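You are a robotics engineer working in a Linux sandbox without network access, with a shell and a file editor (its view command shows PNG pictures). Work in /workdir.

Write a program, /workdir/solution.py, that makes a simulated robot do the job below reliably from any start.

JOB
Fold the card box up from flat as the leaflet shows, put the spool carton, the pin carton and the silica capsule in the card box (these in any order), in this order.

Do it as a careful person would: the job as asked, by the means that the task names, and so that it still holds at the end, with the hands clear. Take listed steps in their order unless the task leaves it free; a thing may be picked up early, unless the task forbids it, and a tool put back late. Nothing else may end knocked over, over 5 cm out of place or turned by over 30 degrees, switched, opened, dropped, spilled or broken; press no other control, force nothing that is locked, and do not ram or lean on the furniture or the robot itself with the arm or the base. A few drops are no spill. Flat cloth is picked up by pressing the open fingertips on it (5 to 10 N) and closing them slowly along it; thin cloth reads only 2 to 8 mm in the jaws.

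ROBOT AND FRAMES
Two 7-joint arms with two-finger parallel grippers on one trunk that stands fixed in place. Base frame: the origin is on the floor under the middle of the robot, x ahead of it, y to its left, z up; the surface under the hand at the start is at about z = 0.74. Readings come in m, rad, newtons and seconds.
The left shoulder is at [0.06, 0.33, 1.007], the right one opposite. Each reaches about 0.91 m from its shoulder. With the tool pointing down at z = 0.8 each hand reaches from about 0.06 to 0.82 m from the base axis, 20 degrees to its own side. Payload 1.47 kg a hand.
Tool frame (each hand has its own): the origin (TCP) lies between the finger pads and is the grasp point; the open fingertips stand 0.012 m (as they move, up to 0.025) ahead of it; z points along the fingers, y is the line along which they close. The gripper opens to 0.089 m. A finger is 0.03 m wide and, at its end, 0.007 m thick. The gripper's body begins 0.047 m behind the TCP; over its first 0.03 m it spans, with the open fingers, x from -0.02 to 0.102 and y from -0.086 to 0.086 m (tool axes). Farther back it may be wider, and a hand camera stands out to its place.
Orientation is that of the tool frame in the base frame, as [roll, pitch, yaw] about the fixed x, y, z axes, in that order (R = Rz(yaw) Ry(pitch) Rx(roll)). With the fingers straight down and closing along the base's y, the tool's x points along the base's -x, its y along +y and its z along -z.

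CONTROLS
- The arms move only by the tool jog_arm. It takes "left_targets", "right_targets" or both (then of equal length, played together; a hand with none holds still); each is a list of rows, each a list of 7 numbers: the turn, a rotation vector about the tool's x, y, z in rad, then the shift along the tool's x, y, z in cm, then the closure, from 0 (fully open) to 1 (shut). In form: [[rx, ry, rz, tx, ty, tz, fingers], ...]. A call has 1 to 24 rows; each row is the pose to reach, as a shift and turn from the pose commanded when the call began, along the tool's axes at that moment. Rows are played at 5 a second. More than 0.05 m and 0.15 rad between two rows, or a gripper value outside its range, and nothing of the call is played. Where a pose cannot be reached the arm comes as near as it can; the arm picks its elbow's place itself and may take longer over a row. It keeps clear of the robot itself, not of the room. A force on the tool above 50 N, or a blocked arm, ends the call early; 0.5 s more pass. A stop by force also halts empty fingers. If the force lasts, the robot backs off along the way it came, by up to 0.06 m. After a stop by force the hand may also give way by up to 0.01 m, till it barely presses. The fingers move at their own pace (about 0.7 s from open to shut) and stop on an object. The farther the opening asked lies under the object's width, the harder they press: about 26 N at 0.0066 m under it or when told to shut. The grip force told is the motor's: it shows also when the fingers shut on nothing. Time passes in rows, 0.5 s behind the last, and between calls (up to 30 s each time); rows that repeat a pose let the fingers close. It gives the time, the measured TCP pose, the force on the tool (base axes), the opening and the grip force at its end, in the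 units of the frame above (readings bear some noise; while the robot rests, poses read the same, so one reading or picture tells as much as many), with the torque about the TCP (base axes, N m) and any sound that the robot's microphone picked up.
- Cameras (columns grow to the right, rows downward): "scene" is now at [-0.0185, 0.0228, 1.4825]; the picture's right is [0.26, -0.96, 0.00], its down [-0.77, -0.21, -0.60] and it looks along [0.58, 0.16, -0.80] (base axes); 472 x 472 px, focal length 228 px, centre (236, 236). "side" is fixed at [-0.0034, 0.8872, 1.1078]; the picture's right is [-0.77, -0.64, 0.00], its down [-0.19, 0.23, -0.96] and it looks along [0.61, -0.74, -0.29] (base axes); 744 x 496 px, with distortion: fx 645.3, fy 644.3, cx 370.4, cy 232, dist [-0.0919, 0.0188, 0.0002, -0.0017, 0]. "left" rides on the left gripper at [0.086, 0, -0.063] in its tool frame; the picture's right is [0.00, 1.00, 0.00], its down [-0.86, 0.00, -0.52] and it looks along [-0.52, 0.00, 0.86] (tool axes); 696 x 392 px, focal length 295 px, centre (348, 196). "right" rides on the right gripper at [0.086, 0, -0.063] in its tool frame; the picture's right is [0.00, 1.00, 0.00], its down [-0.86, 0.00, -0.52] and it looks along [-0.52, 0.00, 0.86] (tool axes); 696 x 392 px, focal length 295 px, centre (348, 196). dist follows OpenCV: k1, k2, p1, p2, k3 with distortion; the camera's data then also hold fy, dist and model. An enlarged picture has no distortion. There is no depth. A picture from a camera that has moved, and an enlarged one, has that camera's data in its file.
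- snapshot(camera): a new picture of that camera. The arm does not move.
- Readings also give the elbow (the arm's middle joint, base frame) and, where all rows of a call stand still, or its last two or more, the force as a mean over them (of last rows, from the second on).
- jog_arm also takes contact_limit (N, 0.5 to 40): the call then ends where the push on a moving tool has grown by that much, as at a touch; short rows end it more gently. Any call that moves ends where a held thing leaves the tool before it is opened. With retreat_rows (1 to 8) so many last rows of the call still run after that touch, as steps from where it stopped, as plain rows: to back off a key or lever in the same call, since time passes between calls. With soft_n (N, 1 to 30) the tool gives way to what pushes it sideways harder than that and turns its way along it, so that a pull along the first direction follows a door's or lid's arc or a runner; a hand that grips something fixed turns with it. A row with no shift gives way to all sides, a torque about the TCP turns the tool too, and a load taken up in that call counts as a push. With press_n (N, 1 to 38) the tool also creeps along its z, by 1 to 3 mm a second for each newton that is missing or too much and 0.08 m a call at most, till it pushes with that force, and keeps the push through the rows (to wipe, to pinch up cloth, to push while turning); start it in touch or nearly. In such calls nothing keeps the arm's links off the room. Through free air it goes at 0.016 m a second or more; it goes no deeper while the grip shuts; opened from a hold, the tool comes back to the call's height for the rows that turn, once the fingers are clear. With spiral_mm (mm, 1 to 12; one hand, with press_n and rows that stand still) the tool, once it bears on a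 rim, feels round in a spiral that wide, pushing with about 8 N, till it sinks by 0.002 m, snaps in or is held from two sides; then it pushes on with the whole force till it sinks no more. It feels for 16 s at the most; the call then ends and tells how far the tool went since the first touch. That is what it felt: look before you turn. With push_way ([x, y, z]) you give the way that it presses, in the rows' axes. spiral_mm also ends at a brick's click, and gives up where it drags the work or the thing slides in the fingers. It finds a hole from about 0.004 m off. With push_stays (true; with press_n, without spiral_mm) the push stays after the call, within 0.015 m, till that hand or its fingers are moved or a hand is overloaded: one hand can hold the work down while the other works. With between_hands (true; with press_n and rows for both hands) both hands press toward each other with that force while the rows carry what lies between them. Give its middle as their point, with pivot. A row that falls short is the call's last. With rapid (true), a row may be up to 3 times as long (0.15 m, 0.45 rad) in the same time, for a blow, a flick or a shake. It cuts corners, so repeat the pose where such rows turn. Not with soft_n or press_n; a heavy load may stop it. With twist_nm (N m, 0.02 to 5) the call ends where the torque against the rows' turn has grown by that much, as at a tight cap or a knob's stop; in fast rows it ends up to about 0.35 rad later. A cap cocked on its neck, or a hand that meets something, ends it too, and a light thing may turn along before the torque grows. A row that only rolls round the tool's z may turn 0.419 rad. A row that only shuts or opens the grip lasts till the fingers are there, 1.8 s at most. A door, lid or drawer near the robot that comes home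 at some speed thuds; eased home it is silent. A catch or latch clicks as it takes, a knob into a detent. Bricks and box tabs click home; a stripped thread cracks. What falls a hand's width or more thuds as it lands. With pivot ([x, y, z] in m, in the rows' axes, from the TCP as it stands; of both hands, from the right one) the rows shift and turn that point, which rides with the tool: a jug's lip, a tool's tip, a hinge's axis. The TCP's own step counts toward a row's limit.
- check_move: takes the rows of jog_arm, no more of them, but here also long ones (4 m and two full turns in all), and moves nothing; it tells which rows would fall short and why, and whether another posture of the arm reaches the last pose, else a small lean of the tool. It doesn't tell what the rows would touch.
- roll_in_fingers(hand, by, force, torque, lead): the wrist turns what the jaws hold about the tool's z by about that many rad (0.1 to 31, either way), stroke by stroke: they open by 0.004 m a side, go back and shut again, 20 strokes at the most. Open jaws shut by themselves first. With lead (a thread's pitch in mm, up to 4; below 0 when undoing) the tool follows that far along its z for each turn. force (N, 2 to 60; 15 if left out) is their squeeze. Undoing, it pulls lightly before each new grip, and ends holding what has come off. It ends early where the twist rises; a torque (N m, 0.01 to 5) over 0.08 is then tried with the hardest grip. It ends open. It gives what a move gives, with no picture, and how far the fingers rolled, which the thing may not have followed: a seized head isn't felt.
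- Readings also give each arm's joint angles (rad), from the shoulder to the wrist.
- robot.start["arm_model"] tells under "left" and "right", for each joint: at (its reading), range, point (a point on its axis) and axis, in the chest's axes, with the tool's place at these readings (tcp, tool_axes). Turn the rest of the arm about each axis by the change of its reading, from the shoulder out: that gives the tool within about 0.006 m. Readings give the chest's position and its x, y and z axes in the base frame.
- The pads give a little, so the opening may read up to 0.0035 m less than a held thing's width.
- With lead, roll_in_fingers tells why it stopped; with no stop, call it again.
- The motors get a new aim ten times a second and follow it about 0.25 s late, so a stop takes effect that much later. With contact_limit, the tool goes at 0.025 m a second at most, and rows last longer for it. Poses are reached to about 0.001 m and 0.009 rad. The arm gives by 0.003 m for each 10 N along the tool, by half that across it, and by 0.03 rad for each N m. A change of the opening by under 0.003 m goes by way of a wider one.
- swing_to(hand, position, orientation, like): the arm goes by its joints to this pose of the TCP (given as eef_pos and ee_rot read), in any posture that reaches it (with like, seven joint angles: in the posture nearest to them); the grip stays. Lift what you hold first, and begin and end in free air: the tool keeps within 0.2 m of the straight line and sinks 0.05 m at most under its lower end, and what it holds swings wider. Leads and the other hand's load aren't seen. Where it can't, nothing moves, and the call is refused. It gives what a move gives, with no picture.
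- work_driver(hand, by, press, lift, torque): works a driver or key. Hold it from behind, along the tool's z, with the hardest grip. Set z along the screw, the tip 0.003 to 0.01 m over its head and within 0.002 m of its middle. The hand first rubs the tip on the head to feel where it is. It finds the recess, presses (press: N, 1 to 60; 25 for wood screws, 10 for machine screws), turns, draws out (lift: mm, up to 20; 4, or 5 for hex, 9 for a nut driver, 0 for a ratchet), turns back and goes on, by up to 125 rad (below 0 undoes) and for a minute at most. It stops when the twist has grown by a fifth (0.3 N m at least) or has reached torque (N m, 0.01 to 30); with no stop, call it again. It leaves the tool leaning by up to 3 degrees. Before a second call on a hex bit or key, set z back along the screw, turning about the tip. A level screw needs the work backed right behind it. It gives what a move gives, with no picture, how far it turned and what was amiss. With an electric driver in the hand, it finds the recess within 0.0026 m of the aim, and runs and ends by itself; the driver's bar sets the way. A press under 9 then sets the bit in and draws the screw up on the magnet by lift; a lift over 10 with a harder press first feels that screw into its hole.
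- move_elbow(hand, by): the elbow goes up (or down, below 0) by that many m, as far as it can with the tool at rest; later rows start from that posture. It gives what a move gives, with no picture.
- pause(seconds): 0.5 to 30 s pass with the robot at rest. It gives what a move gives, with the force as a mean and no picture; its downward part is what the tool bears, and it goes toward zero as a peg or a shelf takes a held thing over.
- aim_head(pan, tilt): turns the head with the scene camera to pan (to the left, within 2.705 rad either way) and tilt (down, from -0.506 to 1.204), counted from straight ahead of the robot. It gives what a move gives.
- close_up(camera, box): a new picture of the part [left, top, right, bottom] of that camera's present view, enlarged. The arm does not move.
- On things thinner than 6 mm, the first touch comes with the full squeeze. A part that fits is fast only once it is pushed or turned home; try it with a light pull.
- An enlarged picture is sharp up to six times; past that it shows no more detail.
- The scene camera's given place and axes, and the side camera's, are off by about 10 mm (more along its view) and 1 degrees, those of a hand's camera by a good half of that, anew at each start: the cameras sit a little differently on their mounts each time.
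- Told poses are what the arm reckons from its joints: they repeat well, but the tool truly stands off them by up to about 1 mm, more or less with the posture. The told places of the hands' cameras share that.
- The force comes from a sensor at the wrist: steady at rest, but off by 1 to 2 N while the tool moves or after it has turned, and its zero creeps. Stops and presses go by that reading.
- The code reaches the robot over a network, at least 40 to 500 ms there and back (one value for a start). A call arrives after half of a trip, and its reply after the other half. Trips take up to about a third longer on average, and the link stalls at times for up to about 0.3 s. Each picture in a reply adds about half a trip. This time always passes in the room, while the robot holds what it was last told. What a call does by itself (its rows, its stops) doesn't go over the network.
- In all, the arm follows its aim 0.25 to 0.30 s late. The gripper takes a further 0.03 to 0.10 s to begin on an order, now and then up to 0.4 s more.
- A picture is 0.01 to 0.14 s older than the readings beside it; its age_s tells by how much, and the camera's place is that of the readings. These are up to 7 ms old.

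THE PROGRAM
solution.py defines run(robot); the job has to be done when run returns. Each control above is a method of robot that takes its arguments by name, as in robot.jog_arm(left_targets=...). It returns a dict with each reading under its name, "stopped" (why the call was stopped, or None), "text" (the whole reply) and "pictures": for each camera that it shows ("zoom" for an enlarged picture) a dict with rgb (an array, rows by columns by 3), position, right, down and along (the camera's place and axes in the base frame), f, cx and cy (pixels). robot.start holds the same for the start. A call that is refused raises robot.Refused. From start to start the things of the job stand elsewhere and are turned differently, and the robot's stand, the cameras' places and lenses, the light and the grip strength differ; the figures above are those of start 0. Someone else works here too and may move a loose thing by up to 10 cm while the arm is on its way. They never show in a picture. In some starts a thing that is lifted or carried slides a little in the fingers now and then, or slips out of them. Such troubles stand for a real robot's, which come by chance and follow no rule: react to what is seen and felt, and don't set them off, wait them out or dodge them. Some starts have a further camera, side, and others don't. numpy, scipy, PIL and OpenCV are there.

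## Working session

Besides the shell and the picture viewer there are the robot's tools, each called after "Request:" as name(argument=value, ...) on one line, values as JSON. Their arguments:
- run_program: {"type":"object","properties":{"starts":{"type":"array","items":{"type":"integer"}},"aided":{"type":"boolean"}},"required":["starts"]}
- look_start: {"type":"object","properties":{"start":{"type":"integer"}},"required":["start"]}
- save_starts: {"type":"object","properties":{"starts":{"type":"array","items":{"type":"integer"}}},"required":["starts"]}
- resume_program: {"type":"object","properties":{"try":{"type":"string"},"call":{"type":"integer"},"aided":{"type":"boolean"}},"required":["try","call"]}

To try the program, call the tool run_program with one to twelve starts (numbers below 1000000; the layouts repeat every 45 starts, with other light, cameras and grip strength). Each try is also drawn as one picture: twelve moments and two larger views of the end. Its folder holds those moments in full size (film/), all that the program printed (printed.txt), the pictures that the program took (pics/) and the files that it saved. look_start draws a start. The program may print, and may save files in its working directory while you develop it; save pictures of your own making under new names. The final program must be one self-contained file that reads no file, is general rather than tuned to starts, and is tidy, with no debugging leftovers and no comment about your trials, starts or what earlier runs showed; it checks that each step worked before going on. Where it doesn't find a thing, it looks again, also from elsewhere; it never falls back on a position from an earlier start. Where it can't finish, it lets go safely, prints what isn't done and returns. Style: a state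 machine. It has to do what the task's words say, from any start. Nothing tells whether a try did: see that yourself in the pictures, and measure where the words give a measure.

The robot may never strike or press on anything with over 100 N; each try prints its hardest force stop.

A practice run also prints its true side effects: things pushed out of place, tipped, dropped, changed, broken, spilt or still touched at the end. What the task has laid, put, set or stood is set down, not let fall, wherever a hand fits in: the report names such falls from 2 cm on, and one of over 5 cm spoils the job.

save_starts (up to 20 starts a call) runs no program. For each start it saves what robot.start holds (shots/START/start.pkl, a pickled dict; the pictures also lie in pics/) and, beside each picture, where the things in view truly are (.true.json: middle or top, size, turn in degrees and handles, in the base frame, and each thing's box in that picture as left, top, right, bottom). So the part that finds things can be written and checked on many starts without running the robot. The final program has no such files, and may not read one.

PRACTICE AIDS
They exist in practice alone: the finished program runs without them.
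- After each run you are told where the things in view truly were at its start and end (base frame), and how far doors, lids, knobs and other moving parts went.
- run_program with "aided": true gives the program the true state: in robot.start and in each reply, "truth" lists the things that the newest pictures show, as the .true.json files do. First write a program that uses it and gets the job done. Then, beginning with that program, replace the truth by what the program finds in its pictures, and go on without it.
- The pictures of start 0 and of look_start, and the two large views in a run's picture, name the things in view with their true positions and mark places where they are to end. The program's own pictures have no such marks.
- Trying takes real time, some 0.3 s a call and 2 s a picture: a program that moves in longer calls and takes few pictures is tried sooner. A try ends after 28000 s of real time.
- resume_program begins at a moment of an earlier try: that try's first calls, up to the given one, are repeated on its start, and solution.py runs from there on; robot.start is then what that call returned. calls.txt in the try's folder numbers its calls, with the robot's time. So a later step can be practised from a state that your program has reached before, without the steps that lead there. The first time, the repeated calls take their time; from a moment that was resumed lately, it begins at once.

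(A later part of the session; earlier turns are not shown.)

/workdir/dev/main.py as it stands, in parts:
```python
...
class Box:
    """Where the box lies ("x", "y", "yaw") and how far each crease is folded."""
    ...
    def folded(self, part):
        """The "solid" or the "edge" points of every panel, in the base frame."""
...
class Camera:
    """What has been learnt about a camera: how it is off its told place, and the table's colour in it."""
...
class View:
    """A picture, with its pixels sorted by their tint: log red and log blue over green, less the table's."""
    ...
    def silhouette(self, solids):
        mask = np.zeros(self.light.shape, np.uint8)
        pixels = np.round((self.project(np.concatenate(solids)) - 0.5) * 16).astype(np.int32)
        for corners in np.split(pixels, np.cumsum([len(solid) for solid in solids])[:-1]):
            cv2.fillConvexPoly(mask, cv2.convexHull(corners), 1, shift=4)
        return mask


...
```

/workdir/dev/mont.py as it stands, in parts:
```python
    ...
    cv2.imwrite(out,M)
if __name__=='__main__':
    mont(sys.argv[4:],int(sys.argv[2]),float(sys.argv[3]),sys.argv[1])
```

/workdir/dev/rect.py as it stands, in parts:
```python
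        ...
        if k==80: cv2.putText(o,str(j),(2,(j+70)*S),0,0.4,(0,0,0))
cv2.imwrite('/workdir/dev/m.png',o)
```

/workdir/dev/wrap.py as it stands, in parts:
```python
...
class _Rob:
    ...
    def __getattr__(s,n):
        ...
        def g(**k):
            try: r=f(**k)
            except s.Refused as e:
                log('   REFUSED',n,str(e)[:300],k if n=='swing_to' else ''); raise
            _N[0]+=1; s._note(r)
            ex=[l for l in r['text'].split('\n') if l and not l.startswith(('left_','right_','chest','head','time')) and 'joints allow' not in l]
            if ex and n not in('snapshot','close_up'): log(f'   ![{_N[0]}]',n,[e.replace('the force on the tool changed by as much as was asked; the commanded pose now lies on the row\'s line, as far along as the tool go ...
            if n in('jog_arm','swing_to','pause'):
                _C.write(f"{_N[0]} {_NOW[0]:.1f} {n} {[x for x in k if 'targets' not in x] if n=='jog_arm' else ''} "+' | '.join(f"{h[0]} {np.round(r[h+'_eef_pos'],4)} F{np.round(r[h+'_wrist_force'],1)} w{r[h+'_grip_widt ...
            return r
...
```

```bash
cd /workdir && sed -n 620,920p dev/main.py
```

```text
            direct(pose, bound_for or pose)

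    def rest(self, *hands):
        """Takes hands aside, out of the way and out of the head camera's view of the table."""
        for hand in hands:
            if np.linalg.norm(self.aim[hand].place - self.rest_pose(hand).place) > 0.01:
                self.swing(hand, self.rest_pose(hand))


# ---------------------------------------------------------------- finger poses for the folds

def wall_finger(box, angle, radius=0.05, behind=0.002):
    """The right hand's fingertip behind the front wall when that is folded to this angle."""
    forward = np.interp(angle, [20, 90], [0.55, 0.15])
    v = -WALL - radius * cos(angle) - behind * sin(angle) + np.interp(angle, [0, 50], [0, 0.004])
    z = CARD / 2 + radius * sin(angle) - behind * cos(angle)
    return Pose.of_tips(box.point(-0.015, v, z), tool_axes(forward * box.v + 0.45 * box.u - UP, box.v), corner=1)


def ear_finger(box, end, wall, angle, height=0.016):
    """The fingers behind an ear when that is folded to this angle."""
    out, inward = end * box.u, -wall * box.v
    along, behind = out * cos(angle) + inward * sin(angle), out * sin(angle) - inward * cos(angle)
    hinge = box.point(end * EAR, wall * (WALL + 0.003), height)
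    return Pose.of_tips(hinge + 0.04 * along + 0.016 * behind, tool_axes(-0.1 * out - 0.1 * box.v - UP, box.v))


def flap_finger(box, end, angle, radius=0.112):
    """The fingertips under an end flap that stands at this angle."""
    out = end * box.u
    along, below = out * cos(angle) + UP * sin(angle), out * sin(angle) - UP * cos(angle)
    return Pose.of_tips(box.point(end * OUTER, 0, CARD / 2) + radius * along + 0.005 * below,
                        tool_axes(-out - UP, box.v))


def straddle(box, end, u, z, width, lean):
    """Open fingers over an end wall, leaning outward, with the inner fingertip at (u, z)."""
    middle = box.point(end * (u + width / 2 * cos(lean)), 0, z - width / 2 * sin(lean))
    return Pose.of_tips(middle, tool_axes(-UP * cos(lean) - end * box.u * sin(lean), box.v), width)


def roll_fingers(box, end, angle):
    """One finger backs the outer wall; the other bears on the inner wall, which points up at 90 and down at 270.

    Toward the end that finger keeps its height, so that the tabs ride over the floor to their slots.
    """
    radius, top = np.interp(angle, [180, 240], [0.042, 0.052]), min(angle, 180)
    u = OUTER + (INNER - TOP) * cos(top) + radius * cos(angle) + CARD / 2 * sin(angle)
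    z = max(RIM - CARD / 2 + (INNER - TOP) * sin(top) + radius * sin(angle) - CARD / 2 * cos(angle), 0.02)
    lean = np.interp(angle, [160, 180, 225, 250], [45, 40, 12, 0])
    width = min(0.075, (OUTER + 0.001 - u) / cos(lean) + np.interp(angle, [130, 175], [0.04, 0]))
    return straddle(box, end, u, z, width, lean)


# ---------------------------------------------------------------- the job

class Job:
    """The state machine. Each state does one piece of work, checks it and names the next state."""

    TRIES = {"survey": 4, "make_room": 16, "slide": 10, "fold_wall": 7, "turn_box": 7, "fold_ear": 10,
             "raise_end": 7, "roll_end": 7, "pack": 14, "check": 4}

    def __init__(self, robot):
        self.robot, self.hands = robot, Hands(robot)
        self.cameras = {"scene": Camera(0.02, 0.015), "left": Camera(0.012, 0.008), "right": Camera(0.012, 0.008)}
        self.tries = Counter()
        self.box = self.spot = self.table = None
        self.items = {}
        self.holder = self.held_wall = None
        self.walls_up = self.ears_in = 0
        self.raised, self.locked, self.packed = set(), set(), set()

    def run(self):
        state, trouble = "survey", None
        while state != "done":
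            self.tries[state] += 1
            if self.tries[state] > self.TRIES[state]:
                break
            try:
                state = getattr(self, state)()
            except (Setback, self.robot.Refused) as setback:
                trouble = setback
                print(f"{state}: {setback}")
                self.withdraw()
        self.withdraw()
        if state == "done":
            print("The box is folded and holds the spool carton, the pin carton and the silica capsule.")
        else:
            undone = ["folding the box"] * (len(self.locked) < 2)
            undone += [f"putting the {name} in" for name in ITEMS if name not in self.packed]
            print(f"Gave up at '{state}' (last trouble: {trouble}). Not done: {', '.join(undone) or 'the last check'}.")

    def withdraw(self):
        """Sets down what is carried, lets go and takes both hands aside; the steadying hand goes last."""
        hands = self.hands
        for hand in ("left", "right") if self.holder == "right" else ("right", "left"):
            try:
                if hands.holding[hand] and hand != self.holder:
                    self.lower(hand, hands.aim[hand].raised(TABLE_Z + 0.025 - hands.aim[hand].place[2]))
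            except (Setback, self.robot.Refused) as setback:
                print(f"setting down: {setback}")
            try:
                width = hands.measured(hand).width
                if hands.holding[hand] or hand == self.holder or width > hands.aim[hand].width + 0.002:
                    hands.release(hand, min(OPEN, width + 0.016))
                hands.rest(hand)
            except (Setback, self.robot.Refused) as setback:
                print(f"withdrawing: {setback}")
        self.holder = None

    # ------------------------------------------------------------ looking

    def view(self, camera):
        return View(self.cameras[camera], self.robot.snapshot(camera=camera)["pictures"][camera])

    def close_view(self, point, radius):
        """An enlarged picture from the head camera round a point."""
        middle, half = self.overview.project(point), radius * self.overview.scale(point)
        corner = np.clip(middle - half, 0, np.array(self.overview.card.shape[::-1]) - 2 * half)
        reply = self.robot.close_up(camera="scene", box=[int(edge) for edge in (*corner, *(corner + 2 * half))])
        return View(self.cameras["scene"], reply["pictures"]["zoom"])

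    def view_from_above(self, hand, point, heading=0.0, height=0.2):
        """Takes a hand's camera over a point, as far as the arm reaches with ease, and gives its view."""
        place = point * [1, 1, 0] + UP * (TABLE_Z + height)
        offset = self.hands.reach(hand, place)
        place += unit(offset) * np.clip(np.linalg.norm(offset), 0.3, 0.66) - offset
        self.hands.swing(hand, Pose(place, tool_axes(-UP, level(heading)), 0))
        return self.view(hand)

    def observe(self, *views, unsure=(), otherwise=None):
        """Finds the box anew in these views and one from the head.

        Unsure creases may stand at any angle. If that doesn't fit, the search starts from the
        angles in otherwise and takes no crease for granted.
        """
        views = [*views, self.close_view(self.box.point(0, 0, 0.03), 0.33)]
        for changes, creases in (({}, unsure), (otherwise or {}, [name for name in CREASES if name[0] != "top"])):
            box = search_box(self.box.but(changes), views, creases)
            box = fit_box(box, views, {name: 8 if name in creases else 4 if abs(box[name]) > 10 else 0.5
                                       for name in CREASES})
            if max(misfit(box, view) for view in views) < 6e-4:
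                self.box = box.facing_robot()
                return self.box
        raise Setback("the box does not look as it should")

    def find(self, name):
        """Finds an item from the head, and failing that from above with either hand."""
        known = self.items.get(name)
        if known:
            places = [(known.foot, 0.2)]
        else:
            places = []
        side = np.sign(ITEMS[name]["place"]) or -1
        places += [(np.array([0.58, y * side, TABLE_Z]), 0.38) for y in (0.3, -0.3)]
        for place, radius in places:
            if item := find_item(name, self.close_view(place, radius)):
                self.items[name] = item
                return item
        self.let_go()
        for place in [self.box.centre] + [np.array([x, y * side, TABLE_Z]) for y in (0.3, -0.3) for x in (0.45, 0.65)]:
            hand = "left" if place[1] > 0 else "right"
            self.hands.rest(OTHER[hand])
            if item := find_item(name, self.view_from_above(hand, place, height=0.28)):
                self.items[name] = item
                return item
        raise Setback(f"the {name} is not to be seen")

    def survey(self):
        """Finds the blank, corrects the cameras' places by its known outline, and maps the table."""
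        self.hands.rest("right", "left")
        self.robot.aim_head(pan=(0.0, 0.3, -0.3, 0.0)[self.tries["survey"] - 1], tilt=0.92)
        for camera in self.cameras.values():
            camera.error = np.zeros(6)
        self.overview = self.view("scene")
        box = find_blank(self.overview)
        if box is None:
            raise Setback("the flat box is not to be seen")
        views = [self.close_view(box.centre, 0.33)]
        for hand, side in SIDE.items():
            views += [self.view_from_above(hand, box.centre + 0.05 * level(heading), heading, 0.25)
                      for heading in (-90 * side, 0, 90 * side)]
            self.hands.rest(hand)
        self.box = fit_box(box, views, {}, list(self.cameras.values())).facing_robot()
        front = front_edge(views[1:])
        if front is None or max(misfit(self.box, view) for view in views) > 6e-4:
            raise Setback("the views of the flat box and the table do not agree")
        solids = self.box.folded("solid") + [self.find(name).solid() for name in ITEMS]
        self.hands.rest(*SIDE)
        self.table = Table(front, self.view("scene"), solids)
        self.spot = self.choose_spot()
        return "make_room"

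    # ------------------------------------------------------------ room to work

    def work_distance(self, spot, points):
        """How far points lie from all that the blank and the fingers sweep over when it is folded at a spot."""
        local = spot.local(points)
        distances = [beyond(local, 0.39, 0.025), beyond(local, 0.18, 0.135), beyond(local, 0.245, 0.07)]
        if self.walls_up < 2:
            distances.append(np.linalg.norm(local[..., :2], axis=-1) - 0.255)
        if self.walls_up == 0:
            for part in np.linspace(0.1, 1.1, 11):
                local = self.box.toward(spot, part).local(points)
                distances += [beyond(local, 0.245, 0.07), beyond(local, EAR_TIP, WALL_EDGE)]
        return np.min(distances, axis=0)

    def in_the_way(self, spot):
        return [name for name, item in self.items.items() if self.work_distance(spot, item.solid()).min() < 0.015]

    def choose_spot(self):
        """The place to fold at: a long wall overhangs the table, both arms reach and little has to be moved."""
        def cost(spot):
            swept = Table.GRID[self.work_distance(spot, Table.GRID) <= 0]
            cramped = max(0, 0.03 - self.table.room(swept).min()) + max(0, self.table.right + 0.4 - spot["y"])
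            return 30 * cramped + len(self.in_the_way(spot)) + 4 * abs(spot["y"] - 0.04)

        x = self.table.front + WALL + 0.026
        return min((Box({"x": x, "y": y, "yaw": 0.0})
                    for y in span(np.interp(x, [0.35, 0.5], [0, -0.04]), np.interp(x, [0.35, 0.5], [0.04, 0.12]), 0.01)),
                   key=cost)

    def at_spot(self):
        return all(abs(self.box[key] - self.spot[key]) < slack for key, slack in (("x", 0.005), ("y", 0.012), ("yaw", 2)))

    def parking_place(self, hand, item):
        """The nearest place for an item that is out of the way, well on the table and in reach."""
        grid, radius = Table.GRID, item.length / 2
        reach = np.linalg.norm(self.hands.reach(hand, grid), axis=-1)
        margins = [self.work_distance(self.spot, grid) - radius - 0.025, self.table.room(grid) - radius - 0.04,
                   grid[..., 0] - self.table.front - radius - 0.03, grid[..., 1] - self.table.right - radius - 0.02,
                   reach - 0.32, 0.73 - reach]
        margins += [other.distance(grid) - radius - 0.035 for other in self.items.values() if other.name != item.name]
        margin = np.min(margins, axis=0)
        merit = 20 * np.minimum(margin, 0.02) - np.linalg.norm(grid - item.foot, axis=-1) - (margin < 0)
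        best = np.unravel_index(np.argmax(merit), merit.shape)
        if margin[best] < -0.01:
            raise Setback(f"there is no room to put the {item.name} aside")
        return grid[best]

    def make_room(self):
        """Puts aside an item that lies in the way of the folding, or goes on with that if none does."""
        self.let_go()
        self.hands.rest(*SIDE)
        self.observe()
        for name in ITEMS:
            self.find(name)
        names = self.in_the_way(self.spot)
        if not names:
            return ("slide", "turn_box", "fold_ear")[self.walls_up]
        item = self.items[names[-1]]
        hand = self.hand_for(item)
        place = self.parking_place(hand, item)
        item, grasp = self.pick(hand, item)
        heading = bearing(grasp.axes[:, 0])
        goal = min((grasp.turned(item.foot, UP, turn - heading).shifted(place - item.foot) for turn in range(0, 360, 15)),
                   key=lambda pose: self.awkwardness(hand, pose, item.name))
        self.carry(hand, goal, 0.042 if self.walls_up == 0 else RIM + 0.015)
        self.set_down(hand, goal)
        self.items[item.name] = Item(item.name, place, bearing(goal.axes[:, 0]))
        return "make_room"

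    # ------------------------------------------------------------ handling the items

    def hand_for(self, item):
        return "left" if item.foot[1] > 0.06 else "right"

    def grasp_pose(self, hand, item, heading):
        """Open fingers round an item, leaning outward if it lies at the end of the arm's reach."""
        offset = self.hands.reach(hand, item.foot)
        lean = np.clip((np.linalg.norm(offset) - 0.70) / 0.0036, 0, 40)
        axes = tool_axes(unit(offset) * sin(lean) - UP * cos(lean), level(heading))
        middle = item.foot + UP * (item.height - 0.008)
        return Pose.of_tips(middle + axes[:, 2] * 0.011, axes, item.width).opened(item.width + 0.028)

    def awkwardness(self, hand, pose, name):
        """A cost for holding an item so: little room for camera and fingers, a wrist near its limit, a low camera."""
        camera = pose.place + pose.axes @ [0.1, 0, -0.063]
        sides = np.array([pose.place + pose.axes @ [x, y, 0.01] for x in (-0.015, 0.015) for y in (-0.045, 0.045)])
        tight = max(0, 0.02 - self.table.room(camera) - 0.3 * (camera[2] - TABLE_Z))
        tight += max(0, 0.03 - self.table.room(sides).min())
        tight += sum(max(0, 0.015 - other.distance(sides).min()) for other in self.items.values() if other.name != name)
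        twist = abs(wrap(bearing(pose.axes[:, 0]) - bearing(self.hands.reach(hand, pose.place))))
        askew = abs(pose.axes[2, 1]) + max(0, -pose.axes[2, 0])
        return 100 * tight + twist / 180 + 10 * (twist > 165) + 10 * askew

    def pick(self, hand, item):
        """Comes down on an item, looking again on the way, and grips it. Gives the item as seen and the grip's pose."""
        hands, name = self.hands, item.name
        hands.rest(OTHER[hand])
        headings = range(0, 360, 15) if name == CAPSULE else (item.yaw, item.yaw + 180)
        heading = min(headings, key=lambda turn: self.awkwardness(hand, self.grasp_pose(hand, item, turn), name))
        grasp = self.grasp_pose(hand, item, heading)
        hands.swing(hand, grasp.shifted(-0.14 * grasp.axes[:, 2]))
        for height, slack in ((0.12, 0.025), (0.035, 0.008)):
            hands.go({hand: [grasp.shifted(-height * grasp.axes[:, 2])] * 2})
            seen = find_item(name, self.view(hand), item.foot[2] - TABLE_Z)
            if seen is None:
                raise Setback(f"the {name} is no longer under the hand")
            turn = 0 if name == CAPSULE else wrap(seen.yaw - heading, 180)
            moved = np.linalg.norm(seen.foot - item.foot) > slack or abs(turn) > 20
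```

```bash
cd /workdir && sed -n 920,1210p dev/main.py
```

```text
            moved = np.linalg.norm(seen.foot - item.foot) > slack or abs(turn) > 20
            item = self.items[name] = seen
            if moved:
                raise Setback(f"the {name} lies elsewhere now")
            heading += turn
            grasp = self.grasp_pose(hand, item, heading)
        if hands.go({hand: [grasp.shifted(-0.03 * grasp.axes[:, 2]), grasp]}, step=0.006, contact_limit=6):
            raise Setback(f"a finger met something beside the {name}")
        hands.go({hand: [grasp.opened(item.width + gap) for gap in (0.018, 0.01, 0.004, 0)]})
        hands.grip(hand, item.width, 0.005)
        return item, grasp.opened(0)

    def carry(self, hand, goal, height):
        """Carries what is held to this height over a goal, turning the wrist the way that it can turn."""
        hands = self.hands
        start, end = hands.aim[hand], goal.raised(height)
        start = start.raised(end.place[2] - start.place[2])
        (from_arm, from_tool), (to_arm, to_tool) = (
            (bearing(hands.reach(hand, pose.place)), bearing(pose.axes[:, 0])) for pose in (start, end))
        turn = to_arm + wrap(to_tool - to_arm) - from_arm - wrap(from_tool - from_arm)
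        path = [start.turned(start.place, UP, turn * part).shifted((end.place - start.place) * part)
                for part in np.linspace(0, 1, 4)]
        hands.go({hand: path + [end]}, step=0.025)

    def lower(self, hand, goal):
        return self.hands.go({hand: [goal]}, step=0.003, contact_limit=3)

    def set_down(self, hand, goal):
        """Lowers what is held till it stands, and only then lets go."""
        hands = self.hands
        if not self.lower(hand, goal.raised(-0.006)) or hands.aim[hand].place[2] > goal.place[2] + 0.02:
            raise Setback("what the hand holds did not come to stand where it should")
        hands.release(hand, hands.measured(hand).width + 0.014)
        hands.rise(hand)

    # ------------------------------------------------------------ folding

    def slide(self):
        """Draws the flat blank toward the spot with a fingertip of each hand."""
        hands, box = self.hands, self.observe()
        if self.at_spot():
            return "fold_wall"

        def stroke(hand, box):
            length = max(np.linalg.norm(box.point(u, 0, 0) - self.spot.point(u, 0, 0)) for u in (-0.14, 0.14))
            points = np.array([box.toward(self.spot, part).point(SIDE[hand] * 0.14, 0, CARD)
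                               for part in np.linspace(0, min(1.15, 0.2 / length), 5)])
            offsets = hands.reach(hand, points)
            lean = 22 if np.linalg.norm(offsets, axis=1).max() > 0.58 else -12
            out = unit(offsets.mean(axis=0))
            axes = tool_axes(out * sin(lean) - UP * cos(lean), AHEAD)
            return [Pose.of_tips(point, axes, corner=-np.sign(lean)) for point in points]

        for hand in SIDE:
            over = stroke(hand, box)[0]
            if np.linalg.norm(over.place - hands.aim[hand].place) > 0.15:
                hands.swing(hand, over.raised(CLEAR - 0.02))
        hands.go({hand: [stroke(hand, box)[0].raised(0.025)] * 3 for hand in SIDE})
        if np.linalg.norm(self.observe().centre - box.centre) > 0.015:
            return "make_room"
        strokes = {hand: stroke(hand, box) for hand in SIDE}
        hands.go({hand: path[:1] for hand, path in strokes.items()}, step=0.008)
        hands.go({hand: path[:1] * 3 + path for hand, path in strokes.items()}, step=0.007, press_n=4)
        hands.go({hand: [hands.aim[hand].raised(0.03)] for hand in SIDE})
        hands.aim = {hand: hands.measured(hand).opened(0) for hand in SIDE}
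        return "slide"

    def fold_wall(self):
        """The left hand pins the floor; the right one folds the front wall so far over that it springs back upright."""
        hands, wall = self.hands, ("wall", FRONT)
        hands.rest("right")
        box = self.observe(self.view_from_above("left", self.box.centre + 0.02 * AHEAD), unsure=[wall])
        if box[wall] < 30 and not self.at_spot():
            return "make_room"
        axes = tool_axes(-UP - 0.4 * box.u, box.u)
        pin = Pose.of_tips(box.point(0.025, 0.012, CARD), axes, corner=1)
        hands.swing("left", pin.raised(CLEAR - 0.02))
        if box[wall] < 30:
            way_in, first = [wall_finger(box, 0, 0.082, 0.025), wall_finger(box, 0, 0.05, 0.025)], -10
        else:
            way_in, first = [wall_finger(box, 20, 0.085)], 20
        hands.swing("right", way_in[0].raised(0.13), way_in[0])
        hands.go({"left": [pin.raised(0.1)] * 3 + [pin.raised(0.012), pin, pin], "right": [way_in[0].raised(0.07)]})
        hands.go({"left": [pin] * 4}, press_n=26, push_way=(-UP @ axes).tolist(), push_stays=True)
        over = 161 if box[wall] < 60 else 168
        hands.go({"right": way_in + [wall_finger(box, angle) for angle in span(first, over, 10)]})
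        hands.wait(7)
        hands.go({"right": [wall_finger(box, angle) for angle in span(over, 65, 15)]})
        hands.rest("right")
        ears = [("ear", end, FRONT) for end in SIDE.values()]
        self.box = box.but({wall: 90, **dict.fromkeys(ears, -32)})
        box = self.observe(self.view_from_above("left", box.centre + 0.02 * AHEAD), unsure=[wall, *ears])
        if box[wall] < 86:
            return "fold_wall"
        self.walls_up += 1
        return "make_room"

    def grip_wall(self, hand, wall, u):
        """Takes a long wall between the fingers, u from its middle, and holds it just short of upright."""
        hands = self.hands

        def pose(box):
            up_the_wall = UP * cos(2) + wall * box.v * sin(2)
            return Pose(box.point(u, wall * WALL, 0) + 0.05 * up_the_wall,
                        tool_axes(-up_the_wall, SIDE[hand] * box.u), 0.045)

        hands.swing(hand, pose(self.box).raised(CLEAR - 0.05))
        hands.go({hand: [pose(self.box).raised(0.09)] * 2})
        grip = pose(self.observe(self.view(hand)))
        if np.linalg.norm(grip.raised(0.09).place - hands.aim[hand].place) > 0.02:
            raise Setback("the box lies elsewhere now")
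        self.holder, self.held_wall = hand, wall
        hands.go({hand: [grip.raised(0.05), grip] + [grip.opened(width) for width in (0.03, 0.018, 0.01, 0.005)]},
                 step=0.02)
        hands.grip(hand, CARD, 0.0015)

    def let_go(self):
        if self.holder:
            hand, self.holder = self.holder, None
            self.hands.release(hand, 0.03)
            self.hands.rise(hand)

    def turn_box(self):
        """Takes the blank by its upright wall and turns it round, so that the other long wall overhangs."""
        self.hands.rest(*SIDE)
        hands, box = self.hands, self.observe()
        wall = max((FRONT, BACK), key=lambda wall: box["wall", wall])
        if wall == BACK and self.at_spot():
            return "fold_wall"
        self.grip_wall("left", wall, 0)
        box, start = self.box, hands.aim["left"]
        turn = -box["yaw"] - 180 * (wall == FRONT)
        path = [start.turned(box.centre, UP, turn * part).shifted((self.spot.centre - box.centre) * part)
                for part in np.linspace(0, 1, 2 + int(abs(turn) / 7.5))]
        try:
            hands.go({"left": [pose.raised(0.007) for pose in path] + path[-1:] * 2})
        finally:
            now = hands.aim["left"]
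            turned = now.axes @ start.axes.T
            x, y, _ = now.place + turned @ (box.centre - start.place)
            self.box = box.but({"x": x, "y": y, "yaw": bearing(turned @ box.v)}).facing_robot()
        self.let_go()
        return "turn_box"

    def steady_for(self, hand, wall=None):
        """Has the other hand hold a long wall, and gives the box as this hand then sees it.

        Unless a wall is named, it is one that sags outward, since that lifts its ears into the inner wall's way.
        """
        if wall is None:
            wall = min((FRONT, BACK), key=lambda wall: self.box["wall", wall] - 3 * (wall == self.held_wall))
        if (self.holder, self.held_wall) != (OTHER[hand], wall):
            self.let_go()
            self.hands.rest(hand)
            self.grip_wall(OTHER[hand], wall, -0.06 * SIDE[hand])
        return self.look_at_end(hand)

    def look_at_end(self, hand, **doubts):
        view = self.view_from_above(hand, self.box.point(SIDE[hand] * 0.125, 0.01, 0), height=CLEAR)
        return self.observe(view, **doubts)

    def fold_ear(self):
        """Sweeps an ear well into the box, so that it springs back square, while the other hand holds its wall."""
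        order = [("right", FRONT), ("right", BACK), ("left", BACK), ("left", FRONT)]
        if self.ears_in == len(order):
            return "raise_end"
        hand, wall = order[self.ears_in]
        hands, end, box = self.hands, SIDE[hand], self.steady_for(hand, wall)
        ear = ("ear", end, wall)
        sweep = [ear_finger(box, end, wall, angle) for angle in span(min(box[ear], 0) - 28, 146, 12)]
        back = [ear_finger(box, end, wall, angle) for angle in span(146, 60, 15)]
        hands.go({hand: [sweep[0].raised(0.075)] * 3 + sweep[:1]})
        if hands.go({hand: sweep}, contact_limit=14):
            hands.go({hand: [hands.aim[hand].shifted(0.01 * end * box.u)]})
            raise Setback("an ear is caught")
        hands.wait(4)
        hands.go({hand: back + [back[-1].raised(0.075)]})
        self.box = box.but({ear: 88})
        if self.look_at_end(hand, unsure=[ear])[ear] >= 76:
            self.ears_in += 1
        return "fold_ear"

    def raise_end(self):
        """Tips the box a little, so that a finger gets under an end flap, and folds the outer wall up."""
        hand = next((hand for hand in ("left", "right") if hand not in self.raised), None)
        if hand is None:
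            return "roll_end"
        hands, end, box = self.hands, SIDE[hand], self.steady_for(hand)
        if box["outer", end] < 30:
            held, outside = hands.aim[self.holder], flap_finger(box, end, 4, 0.15)
            tipped = [held.turned(box.point(-end * 0.2, 0, 0), end * box.v, angle) for angle in (0, 5, 2.5)]
            hands.swing(hand, outside.raised(CLEAR - 0.02))
            hands.go({hand: [outside.raised(0.02), outside, flap_finger(box, end, 5, 0.115)], self.holder: tipped[:2]})
            hands.go({hand: [flap_finger(box, end, angle) for angle in span(12, 100, 8)],
                      self.holder: tipped[1:] + [held]})
            hands.wait(3)
            hands.go({hand: [flap_finger(box, end, angle) for angle in span(100, 40, 12)]
                      + [flap_finger(box, end, 35, 0.16)]})
            self.box = box.but({("outer", end): 48})
            box = self.look_at_end(hand, unsure=[("outer", end)])
        if box["outer", end] >= 30:
            self.raised.add(hand)
        return "raise_end"

    def roll_end(self):
        """Rolls an inner wall over the ears, squeezes it home and presses its tabs into their slots."""
        hand = next((hand for hand in ("right", "left") if hand not in self.locked), None)
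        if hand is None:
            return "pack"
        hands, end, box = self.hands, SIDE[hand], self.steady_for(hand)
        creases = [(name, end) for name in ("outer", "top", "inner")]
        sprung = dict(zip(creases, (52, 50, 50)))
        if box["outer", end] < 80:
            if box["top", end] + box["inner", end] < 45:
                path = [flap_finger(box, end, 22, 0.16)] + [flap_finger(box, end, angle) for angle in span(22, 100, 8)]
                path += [roll_fingers(box, end, angle) for angle in span(110, 270, 6)]
            else:
                path = [flap_finger(box, end, 15, 0.1)] + [flap_finger(box, end, angle, 0.055) for angle in span(30, 88, 8)]
                path += [straddle(box, end, 0.103, 0.085, 0.04, 75), straddle(box, end, 0.08, 0.088, 0.062, 60)]
                path += [roll_fingers(box, end, angle) for angle in span(175, 270, 6)]
            hands.swing(hand, path[0].raised(0.11))
            self.box = box.but(sprung)
            hands.go({hand: path}, step=0.015)
            hands.grip(hand, 3 * CARD, 0.003)
            hands.release(hand, 0.0105)
            hands.go({hand: [hands.aim[hand].raised(-0.004)] * 2}, step=0.002)
            hands.release(hand, 0.03)
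            self.box = box.but(dict(zip(creases, (90, 82, 98))))
            box = self.look_at_end(hand, otherwise=sprung)
        if box["outer", end] < 80:
            return "roll_end"
        top = Pose.of_tips(box.point(end * 0.0995, 0, RIM + 0.002), tool_axes(-UP, box.v))
        hands.go({hand: [top.raised(0.04)] * 2 + [top.raised(0.008), top]})
        hands.go({hand: [top] * 10}, press_n=24)
        self.box = box.but(dict.fromkeys(creases, 90))
        if self.look_at_end(hand, otherwise=sprung)["outer", end] >= 80:
            self.locked.add(hand)
        return "roll_end"

    # ------------------------------------------------------------ packing

    def inside(self, item):
        u, v, _ = np.abs(self.box.local(item.solid())).max(axis=0)
        return u < EAR and v < WALL + 0.003

    def pack(self):
        """Sets the next item down on the floor of the box."""
        name = next((name for name in ITEMS if name not in self.packed), None)
        if name is None:
            return "check"
        self.let_go()
        self.hands.rest(*SIDE)
        box, item = self.observe(), self.find(name)
        if self.inside(item):
            self.packed.add(name)
            return "pack"
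        hand = self.hand_for(item)
        item, grasp = self.pick(hand, item)

        def goal(box):
            heading = box["yaw"] - SIDE[hand] * 90 * (name == CAPSULE)
            place = box.point(ITEMS[name]["place"], 0, CARD)
            return grasp.turned(item.foot, UP, heading - bearing(grasp.axes[:, 0])).shifted(place - item.foot)

        self.carry(hand, goal(box), RIM + 0.015)
        box = self.observe(self.view(hand))
        self.hands.go({hand: [goal(box).raised(RIM + 0.01)]})
        self.set_down(hand, goal(box))
        item = find_item(name, self.view(hand), CARD)
        if item and self.inside(item):
            self.items[name] = item
            self.packed.add(name)
        return "pack"

    def check(self):
        """Looks into the box: both ends must still be shut, and all three items inside."""
        self.hands.rest("left")
        view = self.view_from_above("right", self.box.point(0, -0.02, 0), height=CLEAR)
        box = self.observe(view)
        self.locked = {hand for hand, end in SIDE.items() if box["outer", end] >= 80}
        self.packed = {name for name in ITEMS if (item := find_item(name, view, CARD)) and self.inside(item)}
        if len(self.locked) < 2:
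            return "roll_end"
        return "done" if len(self.packed) == len(ITEMS) else "pack"


def run(robot):
    Job(robot).run()
```

```bash
cd /workdir && ls runs | tail -5; ls runs/022*; cat dev/ed.py
```

```text
019_start1
020_start1
021_start1
022_start0
022_start31
runs/022_start0:
calls.txt
film
film.png
log.txt
moves.txt
pics
printed.txt
solution.py
states.pkl
views.pkl

runs/022_start31:
calls.txt
film
film.png
log.txt
moves.txt
pics
printed.txt
solution.py
states.pkl
views.pkl
import sys
class Ed:
    def __init__(s,f='/workdir/dev/main.py'): s.f=f; s.s=open(f).read()
    def r(s,a,b,n=1):
        assert s.s.count(a)==n,(s.s.count(a),a); s.s=s.s.replace(a,b); return s
    def between(s,a,b,new):
        assert s.s.count(a)==1,(s.s.count(a),a); i=s.s.index(a); j=s.s.index(b,i+1); s.s=s.s[:i]+new+s.s[j:]; return s
    def save(s): open(s.f,'w').write(s.s)
```

```bash
cd /workdir && sed -i "s/and 'joints allow' not in l\]/and 'joints allow' not in l and not l.startswith('stops so far')]/" dev/wrap.py && grep -v "\['stops so far" runs/022_start0/log.txt | sed "s/, 'stops so far[^]]*//" | cut -c1-260 | head -90
```

```text
[0] t=0 STATE survey clicks 0
  [20] item spool carton [0.5213 0.5274] -37 err [ 1.3 -0.6] 2 z0.756 tilt 0
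  [21] item pin carton [ 0.4817 -0.186 ] -30 err [-1.3 -3. ] -0 z0.756 tilt 0
  [22] item silica capsule [0.5234 0.0006] 60 err [-0.6 -2.4] -0 z0.757 tilt 0
  [23] survey [0.5, 1.2, 1.2, 1.9, 0.0, 0.8, 0.4] (0.617,0.178,32.0) err(-0.5,-1.9,-0.2) 
  table 0.3760000000000002 -0.35999999999999965 spot 0.04544761904761908 scene [ 0.027  -0.0084 -0.0013  0.0111  0.0095 -0.0306] left [ 0.0025  0.0034  0.0042  0.0001 -0.0053 -0.0021] right [-0.005  -0.0043  0.0091  0.0047  0.0011  0.003 ]
[23] t=34 STATE make_room clicks 0
  [24] obs [0.5] 0.3s (0.617,0.178,31.9) err(-0.4,-2.0,-0.2) 
  [25] item spool carton [0.5209 0.5271] -38 err [ 0.9 -0.9] 1 z0.756 tilt 0
  [26] item pin carton [ 0.4809 -0.1861] -30 err [-2.1 -3.1] -0 z0.756 tilt 0
  [27] item silica capsule [0.5229 0.0007] -60 err [-1.1 -2.3] 0 z0.757 tilt 0
  [30] item silica capsule [0.5225 0.0012] -60 err [-1.5 -1.8] 0 z0.757 tilt 0
  [32] item silica capsule [0.5223 0.0009] 0 err [-1.7 -2.1] 0 z0.757 tilt 0
   ![37] jog_arm ['stopped in row 17 (right hand): touch']
[39] t=62 STATE make_room clicks 0
  [41] obs [0.4] 0.3s (0.617,0.178,31.9) err(-0.4,-2.0,-0.2) 
  [42] item spool carton [0.5209 0.5271] -38 err [ 0.9 -0.9] 1 z0.756 tilt 0
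  [43] item pin carton [ 0.4809 -0.1862] -30 err [-2.1 -3.2] -0 z0.756 tilt 0
  [44] item silica capsule [ 0.7122 -0.1678] 60 err [-0.8 -3.8] -0 z0.757 tilt 0
  [47] item pin carton [ 0.4798 -0.1835] -31 err [-3.2 -0.5] -1 z0.756 tilt 0
  [49] item pin carton [ 0.4793 -0.1839] -31 err [-3.7 -0.9] -1 z0.756 tilt 0
   ![54] jog_arm ['stopped in row 17 (right hand): touch']
[56] t=87 STATE make_room clicks 0
  [58] obs [0.5] 0.2s (0.617,0.178,31.9) err(-0.4,-2.0,-0.2) 
  [59] item spool carton [0.5208 0.527 ] -38 err [ 0.8 -1. ] 1 z0.756 tilt 0
  [60] item pin carton [ 0.581  -0.2835] -0 err [-2.  -3.5] -0 z0.756 tilt 0
  [61] item silica capsule [ 0.7122 -0.1679] 0 err [-0.8 -3.9] -0 z0.757 tilt 0
[61] t=89 STATE slide clicks 0
  [62] obs [0.4] 0.3s (0.617,0.178,31.9) err(-0.4,-2.0,-0.2) 
  [66] obs [3.2] 0.2s (0.617,0.178,31.9) err(-0.3,-2.2,-0.2) 
[70] t=110 STATE slide clicks 0
  [71] obs [0.3] 0.2s (0.522,0.086,12.9) err(-1.2,-2.2,-0.0) 
  [73] obs [0.4] 0.2s (0.522,0.086,12.9) err(-1.2,-2.5,-0.0) 
[76] t=120 STATE slide clicks 0
  [77] obs [0.3] 0.2s (0.489,0.049,8.1) err(-1.8,-2.5,-0.1) 
  [79] obs [0.2] 0.2s (0.489,0.049,8.0) err(-1.9,-2.6,-0.1) 
[82] t=128 STATE slide clicks 0
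  [83] obs [0.1] 0.2s (0.483,0.047,5.7) err(-1.9,-2.6,-0.2) 
  [85] obs [0.2] 0.2s (0.483,0.047,5.8) err(-2.1,-2.5,-0.2) 
[88] t=136 STATE slide clicks 0
  [89] obs [0.1] 0.2s (0.478,0.046,3.9) err(-1.8,-3.1,-0.1) 
  [91] obs [0.3] 0.2s (0.477,0.046,3.9) err(-1.9,-3.0,-0.1) 
[94] t=143 STATE slide clicks 0
  [95] obs [0.3] 0.2s (0.475,0.046,2.7) err(-1.8,-2.6,-0.2) 
  [97] obs [0.2] 0.2s (0.475,0.046,2.7) err(-1.8,-2.6,-0.3) 
[100] t=150 STATE slide clicks 0
  [101] obs [0.3] 0.2s (0.472,0.045,1.3) err(-2.0,-2.5,-0.2) 
[101] t=150 STATE fold_wall clicks 0
  [107] obs [1.7, 0.1] 0.4s (0.473,0.046,1.2) err(-1.1,-2.5,-0.4) 
PRINT fold_wall: an arm was held up (stopped in row 8 (left hand): the force on the tool passed its limit at 50 N (the readings are from after the stop); the commanded pose is now the measured one)
[116] t=181 STATE fold_wall clicks 0
  [119] obs [3.0, 0.1] 0.5s (0.482,0.044,2.9) err(-1.2,-2.1,-0.2) 
[119] t=184 STATE make_room clicks 0
  [121] obs [0.0] 0.2s (0.481,0.043,2.9) err(-1.6,-2.6,-0.2) 
  [122] item spool carton [0.5209 0.5271] -38 err [ 0.9 -0.9] 1 z0.756 tilt 0
  [123] item pin carton [ 0.5807 -0.2834] -0 err [-2.3 -3.4] -0 z0.756 tilt 0
  [124] item silica capsule [ 0.7122 -0.1679] 0 err [-0.8 -3.9] -0 z0.757 tilt 0
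[124] t=188 STATE slide clicks 0
  [125] obs [0.0] 0.2s (0.481,0.043,2.9) err(-1.7,-2.6,-0.2) 
  [129] obs [0.2] 0.2s (0.481,0.043,2.9) err(-1.7,-2.7,-0.3) 
[132] t=202 STATE slide clicks 0
  [133] obs [0.3] 0.3s (0.471,0.046,1.1) err(-1.7,-2.6,-0.2) 
[133] t=202 STATE fold_wall clicks 0
  [139] obs [1.7, 0.1] 0.4s (0.472,0.046,1.0) err(-1.1,-2.4,-0.3) 
  [152] obs [3.1, 0.1] 0.5s (0.477,0.045,2.0) err(-1.3,-2.2,-0.2) Wf=91/89 Elf=-22/-22 Erf=-22/-22
[152] t=246 STATE make_room clicks 0
  [154] obs [0.1] 0.2s (0.476,0.044,2.0) err(-2.2,-2.5,-0.0) Wf=91/89 Elf=-23/-22 Erf=-23/-22
  [155] item spool carton [0.5208 0.527 ] -38 err [ 0.8 -1. ] 1 z0.756 tilt 0
  [156] item pin carton [ 0.5808 -0.2835] -0 err [-2.2 -3.5] -0 z0.756 tilt 0
  [157] item silica capsule [ 0.7122 -0.1679] 60 err [-0.8 -3.9] -0 z0.757 tilt 0
[157] t=250 STATE turn_box clicks 0
  [158] obs [0.1] 0.2s (0.476,0.044,2.1) err(-2.3,-2.5,-0.0) Wf=91/89 Elf=-23/-22 Erf=-23/-22
  [162] obs [0.5, 0.1] 0.3s (0.476,0.044,2.1) err(-2.2,-2.5,-0.1) Wf=89/89 Elf=-22/-22 Erf=-22/-22
[168] t=274 STATE turn_box clicks 0
  [170] obs [0.0] 0.2s (0.468,0.043,0.2) err(-2.1,-2.8,-0.2) Wb=88/88 Elb=-23/-22 Erb=-23/-22
[170] t=276 STATE fold_wall clicks 0
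  [173] obs [1.8, 0.0] 0.4s (0.469,0.043,0.1) err(-0.8,-2.3,-0.2) Wb=89/88 Elb=-23/-22 Erb=-24/-22
  [186] obs [1.9, 0.0] 0.5s (0.473,0.043,1.0) err(-0.5,-2.4,-0.1) Wf=91/89 Wb=89/88 Elf=-24/-24 Elb=-23/-22 Erf=-24/-24 Erb=-24/-22
[186] t=315 STATE make_room clicks 0
  [188] obs [0.0] 0.3s (0.472,0.043,1.0) err(-2.2,-2.8,-0.1) Wf=91/89 Wb=88/88 Elf=-24/-24 Elb=-23/-22 Erf=-25/-24 Erb=-23/-22
  [189] item spool carton [0.5208 0.527 ] -38 err [ 0.8 -1. ] 1 z0.756 tilt 0
  [190] item pin carton [ 0.581  -0.2836] -0 err [-2.  -3.6] -0 z0.756 tilt 0
  [191] item silica capsule [ 0.7122 -0.168 ] -60 err [-0.8 -4. ] 0 z0.757 tilt 0
[191] t=318 STATE fold_ear clicks 0
  [195] obs [2.4, 0.0] 0.3s (0.472,0.043,1.0) err(-1.8,-2.4,-0.2) Wf=91/89 Wb=87/88 Elf=-23/-24 Elb=-21/-22 Erf=-24/-24 Erb=-24/-22
  [200] obs [3.8, 0.0] 0.3s (0.471,0.043,0.8) err(-1.6,-2.0,-0.0) Wf=89/88 Wb=88/88 Elf=-24/-24 Elb=-21/-22 Erf=-25/-24 Erb=-22/-22
  [208] obs [0.8, 0.0] 0.3s (0.471,0.043,0.8) err(-1.6,-2.4,-0.0) Wf=89/88 Wb=88/88 Elf=-24/-24 Elb=-21/-22 Erf=88/87 Erb=-22/-22
[208] t=355 STATE fold_ear clicks 0
  [215] obs [12.3, 0.0, 12.3, 0.0] 1.2s (0.471,0.043,0.8) err(-1.6,-2.4,-0.0) Wf=89/88 Wb=88/88 Elf=-24/-24 Elb=-21/-22 Erf=88/87 Erb=-22/-22
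PRINT fold_ear: the box does not look as it should
```

```bash
cd /workdir && awk '$1>=104 && $1<=122' runs/022_start0/moves.txt | cut -c1-300
```

```text
104 156.0 jog_arm [] l [0.4574 0.1841 0.9102] F[0.  0.2 0.1] w0.0000 q[ 0.2  0.1  0.1  2.1 -0.   1.2  0.4]
105 157.3 swing_to  l [0.4921 0.0447 0.9402] F[-0.2  0.1  0.2] w0.0000 q[ 0.6  0.2  0.   1.9 -0.   1.1  0.6]
108 160.4 swing_to  l [0.4846 0.0659 0.9214] F[ 0.  -0.2 -0.2] w0.0000 q[ 0.5  0.  -0.1  2.2  0.5  0.8  1.7]
109 163.2 swing_to  r [0.3004 0.0213 0.8599] F[ 0.1 -0.6 -0.6] w0.0000 q[ 1.   0.   0.4  2.6  1.5 -0.4 -0.2]
110 166.5 jog_arm [] l [0.4839 0.0661 0.7717] F[0.  0.1 0.4] w0.0000 q[0.5 0.4 0.  2.2 0.8 0.5 1.4] | r [0.3002 0.0211 0.8001] F[-0.1 -0.3 -0.4] w0.0000 q[ 0.9  0.2  0.4  2.8  0.8 -0.5  0.5]
111 167.9 jog_arm ['press_n', 'push_way', 'push_stays'] l [0.4855 0.0652 0.7708] F[-8.6  3.8 27.3] w0.0000 q[0.5 0.4 0.  2.2 0.8 0.5 1.4]
112 170.1 jog_arm [] r [0.3321 0.0204 0.7455] F[-1.1 -1.6 -1.6] w0.0000 q[ 0.8  0.5  0.4  2.7  0.6 -0.7  0.5]
113 172.3 jog_arm [] r [0.3329 0.0209 0.9106] F[-0.1 -0.2 -0.6] w0.0000 q[ 0.9 -0.   0.2  2.3  2.4 -0.4 -1.2]
114 176.1 swing_to  r [ 0.3294 -0.5201  0.9804] F[ 0.5 -0.1 -0.5] w0.0000 q[-0.6 -0.5 -0.   2.5 -0.   1.2 -0.6]
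115 177.8 jog_arm [] l [0.4858 0.0652 0.9096] F[0.  0.2 0.1] w0.0000 q[ 0.5  0.1 -0.1  2.2  0.5  0.7  1.7]
116 181.2 swing_to  l [0.3297 0.5203 0.9798] F[0.2 0.  0.1] w0.0000 q[-0.6 -0.5 -0.   2.5 -0.   1.2 -0.6]
117 184.3 swing_to  l [0.4929 0.0462 0.9399] F[0.2 0.2 0.2] w0.0000 q[ 0.6  0.2  0.   1.9 -0.   1.1  0.6]
120 187.5 swing_to  l [0.3288 0.5209 0.9798] F[-0.2 -0.1  0.2] w0.0000 q[-0.6 -0.5 -0.   2.5 -0.   1.2 -0.6]
```

```bash
cd /workdir && awk '($1>=138 && $1<=150) || ($1>=173 && $1<=184)' runs/022_start0/moves.txt | cut -c1-300; grep -n -i "force\|hard" runs/022_start0/printed.txt | head; sed -n 108,116p runs/022_start0/calls.txt | cut -c1-300; ls runs/022_start0/film; grep -v "\['stops so far" runs/022_start0/log.txt | sed "s/, 'stops so far[^]]*//" | cut -c1-260 | sed -n 91,100p
```

```text
140 214.6 swing_to  l [0.483  0.0659 0.9214] F[ 0.1 -0.1  0.3] w0.0000 q[ 0.5  0.  -0.1  2.2  0.5  0.8  1.7]
141 217.3 swing_to  r [0.2993 0.0219 0.8603] F[ 0.  -0.2 -0.5] w0.0000 q[ 0.3  0.   1.   2.6  1.6 -0.4 -0.2]
142 220.6 jog_arm [] l [0.4828 0.0662 0.7714] F[ 0.3 -0.3  0.8] w0.0000 q[0.4 0.4 0.1 2.3 0.7 0.4 1.4] | r [0.2989 0.022  0.8004] F[-0.1 -0.5 -0.4] w0.0000 q[ 0.3  0.4  1.   2.7  1.1 -0.7  0.1]
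143 222.1 jog_arm ['press_n', 'push_way', 'push_stays'] l [0.4845 0.0655 0.7708] F[-8.7  3.5 26. ] w0.0000 q[0.4 0.4 0.1 2.2 0.7 0.4 1.4]
144 227.6 jog_arm [] r [0.4344 0.0233 0.7905] F[-10.   -3.5  17.6] w0.0000 q[0.4 0.3 0.4 2.3 0.8 0.1 0. ]
145 235.2 pause  l [0.4885 0.0645 0.7708] F[-2.7  0.9 25.4] w0.0000 q[0.4 0.4 0.1 2.2 0.8 0.4 1.4] | r [0.4373 0.0236 0.7866] F[-3.9  0.4  8.7] w0.0000 q[0.4 0.4 0.4 2.3 0.8 0.1 0. ]
146 237.6 jog_arm [] r [0.3651 0.0212 0.8042] F[ 0.2 -0.1 -0.2] w0.0000 q[ 0.3  0.2  0.7  2.5  1.1 -0.2 -0.1]
147 239.3 jog_arm [] r [0.3653 0.021  0.9104] F[ 0.2 -0.4 -0.3] w0.0000 q[ 0.6 -0.2  0.3  2.6  0.5  0.2  0.5]
148 242.3 swing_to  r [ 0.3308 -0.5189  0.9805] F[0.5 0.1 0.4] w0.0000 q[-0.6 -0.5 -0.   2.5 -0.   1.2 -0.6]
149 244.0 jog_arm [] l [0.4838 0.0666 0.8951] F[ 0.   0.  -0.2] w0.0000 q[0.4 0.1 0.  2.2 0.5 0.7 1.7]
150 246.1 swing_to  l [0.4922 0.0458 0.9406] F[ 0.  -0.3  0. ] w0.0000 q[ 0.6  0.2  0.   1.9 -0.   1.1  0.6]
174 283.0 swing_to  l [0.4801 0.0629 0.9213] F[0.1 0.  0.1] w0.0300 q[ 0.5  0.  -0.1  2.2  0.5  0.8  1.7]
175 286.5 swing_to  r [0.2963 0.0223 0.8607] F[ 0.  -0.5 -0.4] w0.0000 q[ 0.4  0.1  1.   2.6  1.6 -0.4 -0.2]
176 289.0 jog_arm [] l [0.4809 0.0628 0.7714] F[0.2 0.  0.5] w0.0000 q[0.4 0.4 0.1 2.2 0.7 0.5 1.4] | r [0.2965 0.022  0.8003] F[-0.3 -0.4 -0.3] w0.0000 q[ 0.3  0.4  1.   2.7  1.1 -0.7  0.2]
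177 290.6 jog_arm ['press_n', 'push_way', 'push_stays'] l [0.482  0.0626 0.7707] F[-9.9  4.  28.1] w0.0000 q[0.4 0.4 0.1 2.2 0.7 0.4 1.4]
178 296.1 jog_arm [] r [0.4313 0.0216 0.79  ] F[-11.1  -4.4  17.5] w0.0000 q[ 0.4  0.3  0.4  2.4  0.8  0.1 -0. ]
179 303.7 pause  l [0.4863 0.0619 0.7708] F[-2.5  1.2 26.8] w0.0000 q[0.4 0.4 0.1 2.2 0.8 0.4 1.4] | r [0.4339 0.0216 0.7859] F[-3.4  0.3  7.8] w0.0000 q[ 0.4  0.4  0.4  2.3  0.8  0.1 -0. ]
180 306.8 jog_arm [] r [0.3629 0.0198 0.8035] F[ 0.6  0.1 -0.5] w0.0000 q[ 0.3  0.2  0.7  2.5  1.1 -0.2 -0.1]
181 308.3 jog_arm [] r [0.3626 0.02   0.9097] F[ 0.5 -0.2 -0.3] w0.0000 q[ 0.6 -0.2  0.3  2.6  0.4  0.2  0.6]
182 311.4 swing_to  r [ 0.3306 -0.5194  0.98  ] F[ 0.4  0.4 -0.1] w0.0000 q[-0.6 -0.5 -0.   2.5 -0.   1.2 -0.6]
183 313.1 jog_arm [] l [0.4809 0.0641 0.8947] F[ 0.3 -0.1  0.1] w0.0000 q[0.4 0.1 0.  2.2 0.5 0.7 1.7]
184 315.1 swing_to  l [0.4891 0.0429 0.9398] F[ 0.1 -0.1  0.2] w0.0000 q[ 0.6  0.2  0.   1.9 -0.   1.1  0.6]
1:fold_wall: an arm was held up (stopped in row 8 (left hand): the force on the tool passed its limit at 50 N (the readings are from after the stop); the commanded pose is now the measured one)
108 160.4 s swing_to
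109 163.2 s swing_to
110 166.5 s jog_arm
111 167.9 s jog_arm
112 170.1 s jog_arm
113 172.3 s jog_arm
114 176.1 s swing_to
115 177.8 s jog_arm
116 181.2 s swing_to
00_0s.png
01_21s.png
02_41s.png
03_65s.png
04_89s.png
05_119s.png
06_152s.png
07_191s.png
08_242s.png
09_304s.png
10_386s.png
11_463s.png
[217] t=371 STATE fold_ear clicks 0
  [221] obs [12.2, 0.0, 12.2, 0.0] 1.0s (0.471,0.043,0.8) err(-1.6,-2.4,-0.0) Wf=89/88 Wb=88/88 Elf=-24/-24 Elb=-21/-22 Erf=88/87 Erb=-22/-22
PRINT fold_ear: the box does not look as it should
[223] t=383 STATE fold_ear clicks 0
  [227] obs [11.4, 0.0, 11.5, 0.0] 0.9s (0.471,0.043,0.8) err(-1.6,-2.4,-0.0) Wf=89/88 Wb=88/88 Elf=-24/-24 Elb=-21/-22 Erf=88/87 Erb=-22/-22
PRINT fold_ear: the box does not look as it should
[229] t=394 STATE fold_ear clicks 0
  [233] obs [11.7, 0.1, 11.7, 0.1] 1.5s (0.471,0.043,0.8) err(-1.6,-2.4,-0.0) Wf=89/88 Wb=88/88 Elf=-24/-24 Elb=-21/-22 Erf=88/87 Erb=-22/-22
PRINT fold_ear: the box does not look as it should
[235] t=406 STATE fold_ear clicks 0
```

```bash
cd /workdir && cat > dev/vw.py <<'E'
"""offline view tools: load(run) -> list of dicts; mk(d) -> View; draw(d, box)"""
import sys,pickle,glob,cv2,numpy as np
sys.path.insert(0,'/workdir/dev')
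import main as M
def load(run):
    f=open(glob.glob(f'/workdir/runs/{run}')[0]+'/views.pkl','rb'); out=[]
    while True:
        try: out.append(pickle.load(f))
        except Exception: return out
def mk(d):
    c=M.Camera(0.02,0.015); c.error=d['error'].copy(); c.table_colour=d['colour'].copy()
    p=dict(d); p['rgb']=cv2.imdecode(d['png'],1); v=M.View(c,p); v.rgb=p['rgb']; return v
def draw(d,box=None,masks=True):
    v=mk(d); im=v.rgb[...,::-1].copy()
    box=box or (M.Box(d['true']) if d['true'] else d['box'] and M.Box(d['box']))
    m=np.zeros_like(im); m[v.card>0.5]=(60,120,200); m[v.table]=(120,120,120)
    if box:
        s=v.silhouette(box.folded('solid')); cs=cv2.findContours(s,cv2.RETR_LIST,cv2.CHAIN_APPROX_NONE)[0]
        cv2.drawContours(m,cs,-1,(0,255,0),1)
    cv2.putText(im,f"{d['n']} {d['cam']} {d['state']}",(5,18),0,0.6,(0,0,255),2)
    return np.hstack([im,m]) if masks else im
def grid(ims,cols,h=None):
    h=h or max(i.shape[0] for i in ims); ims=[cv2.resize(i,(int(i.shape[1]*h/i.shape[0]),h),interpolation=cv2.INTER_AREA) for i in ims]
    rows=[np.hstack(ims[i:i+cols]) for i in range(0,len(ims),cols)]; W=max(r.shape[1] for r in rows)
    return np.vstack([np.pad(r,((0,0),(0,W-r.shape[1]),(0,0))) for r in rows])
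if __name__=='__main__':
    # vw.py RUN m|p cols height n1 n2 ...
    D=load(sys.argv[1]); ns=list(map(int,sys.argv[5:]))
    cv2.imwrite('/workdir/dev/m.png',grid([draw(d,masks=sys.argv[2]=='m') for d in D if d['n'] in ns],int(sys.argv[3]),int(sys.argv[4])))
E
python3 dev/vw.py 022_start0 m 1 392 214 199
```

```text
(no output)
```

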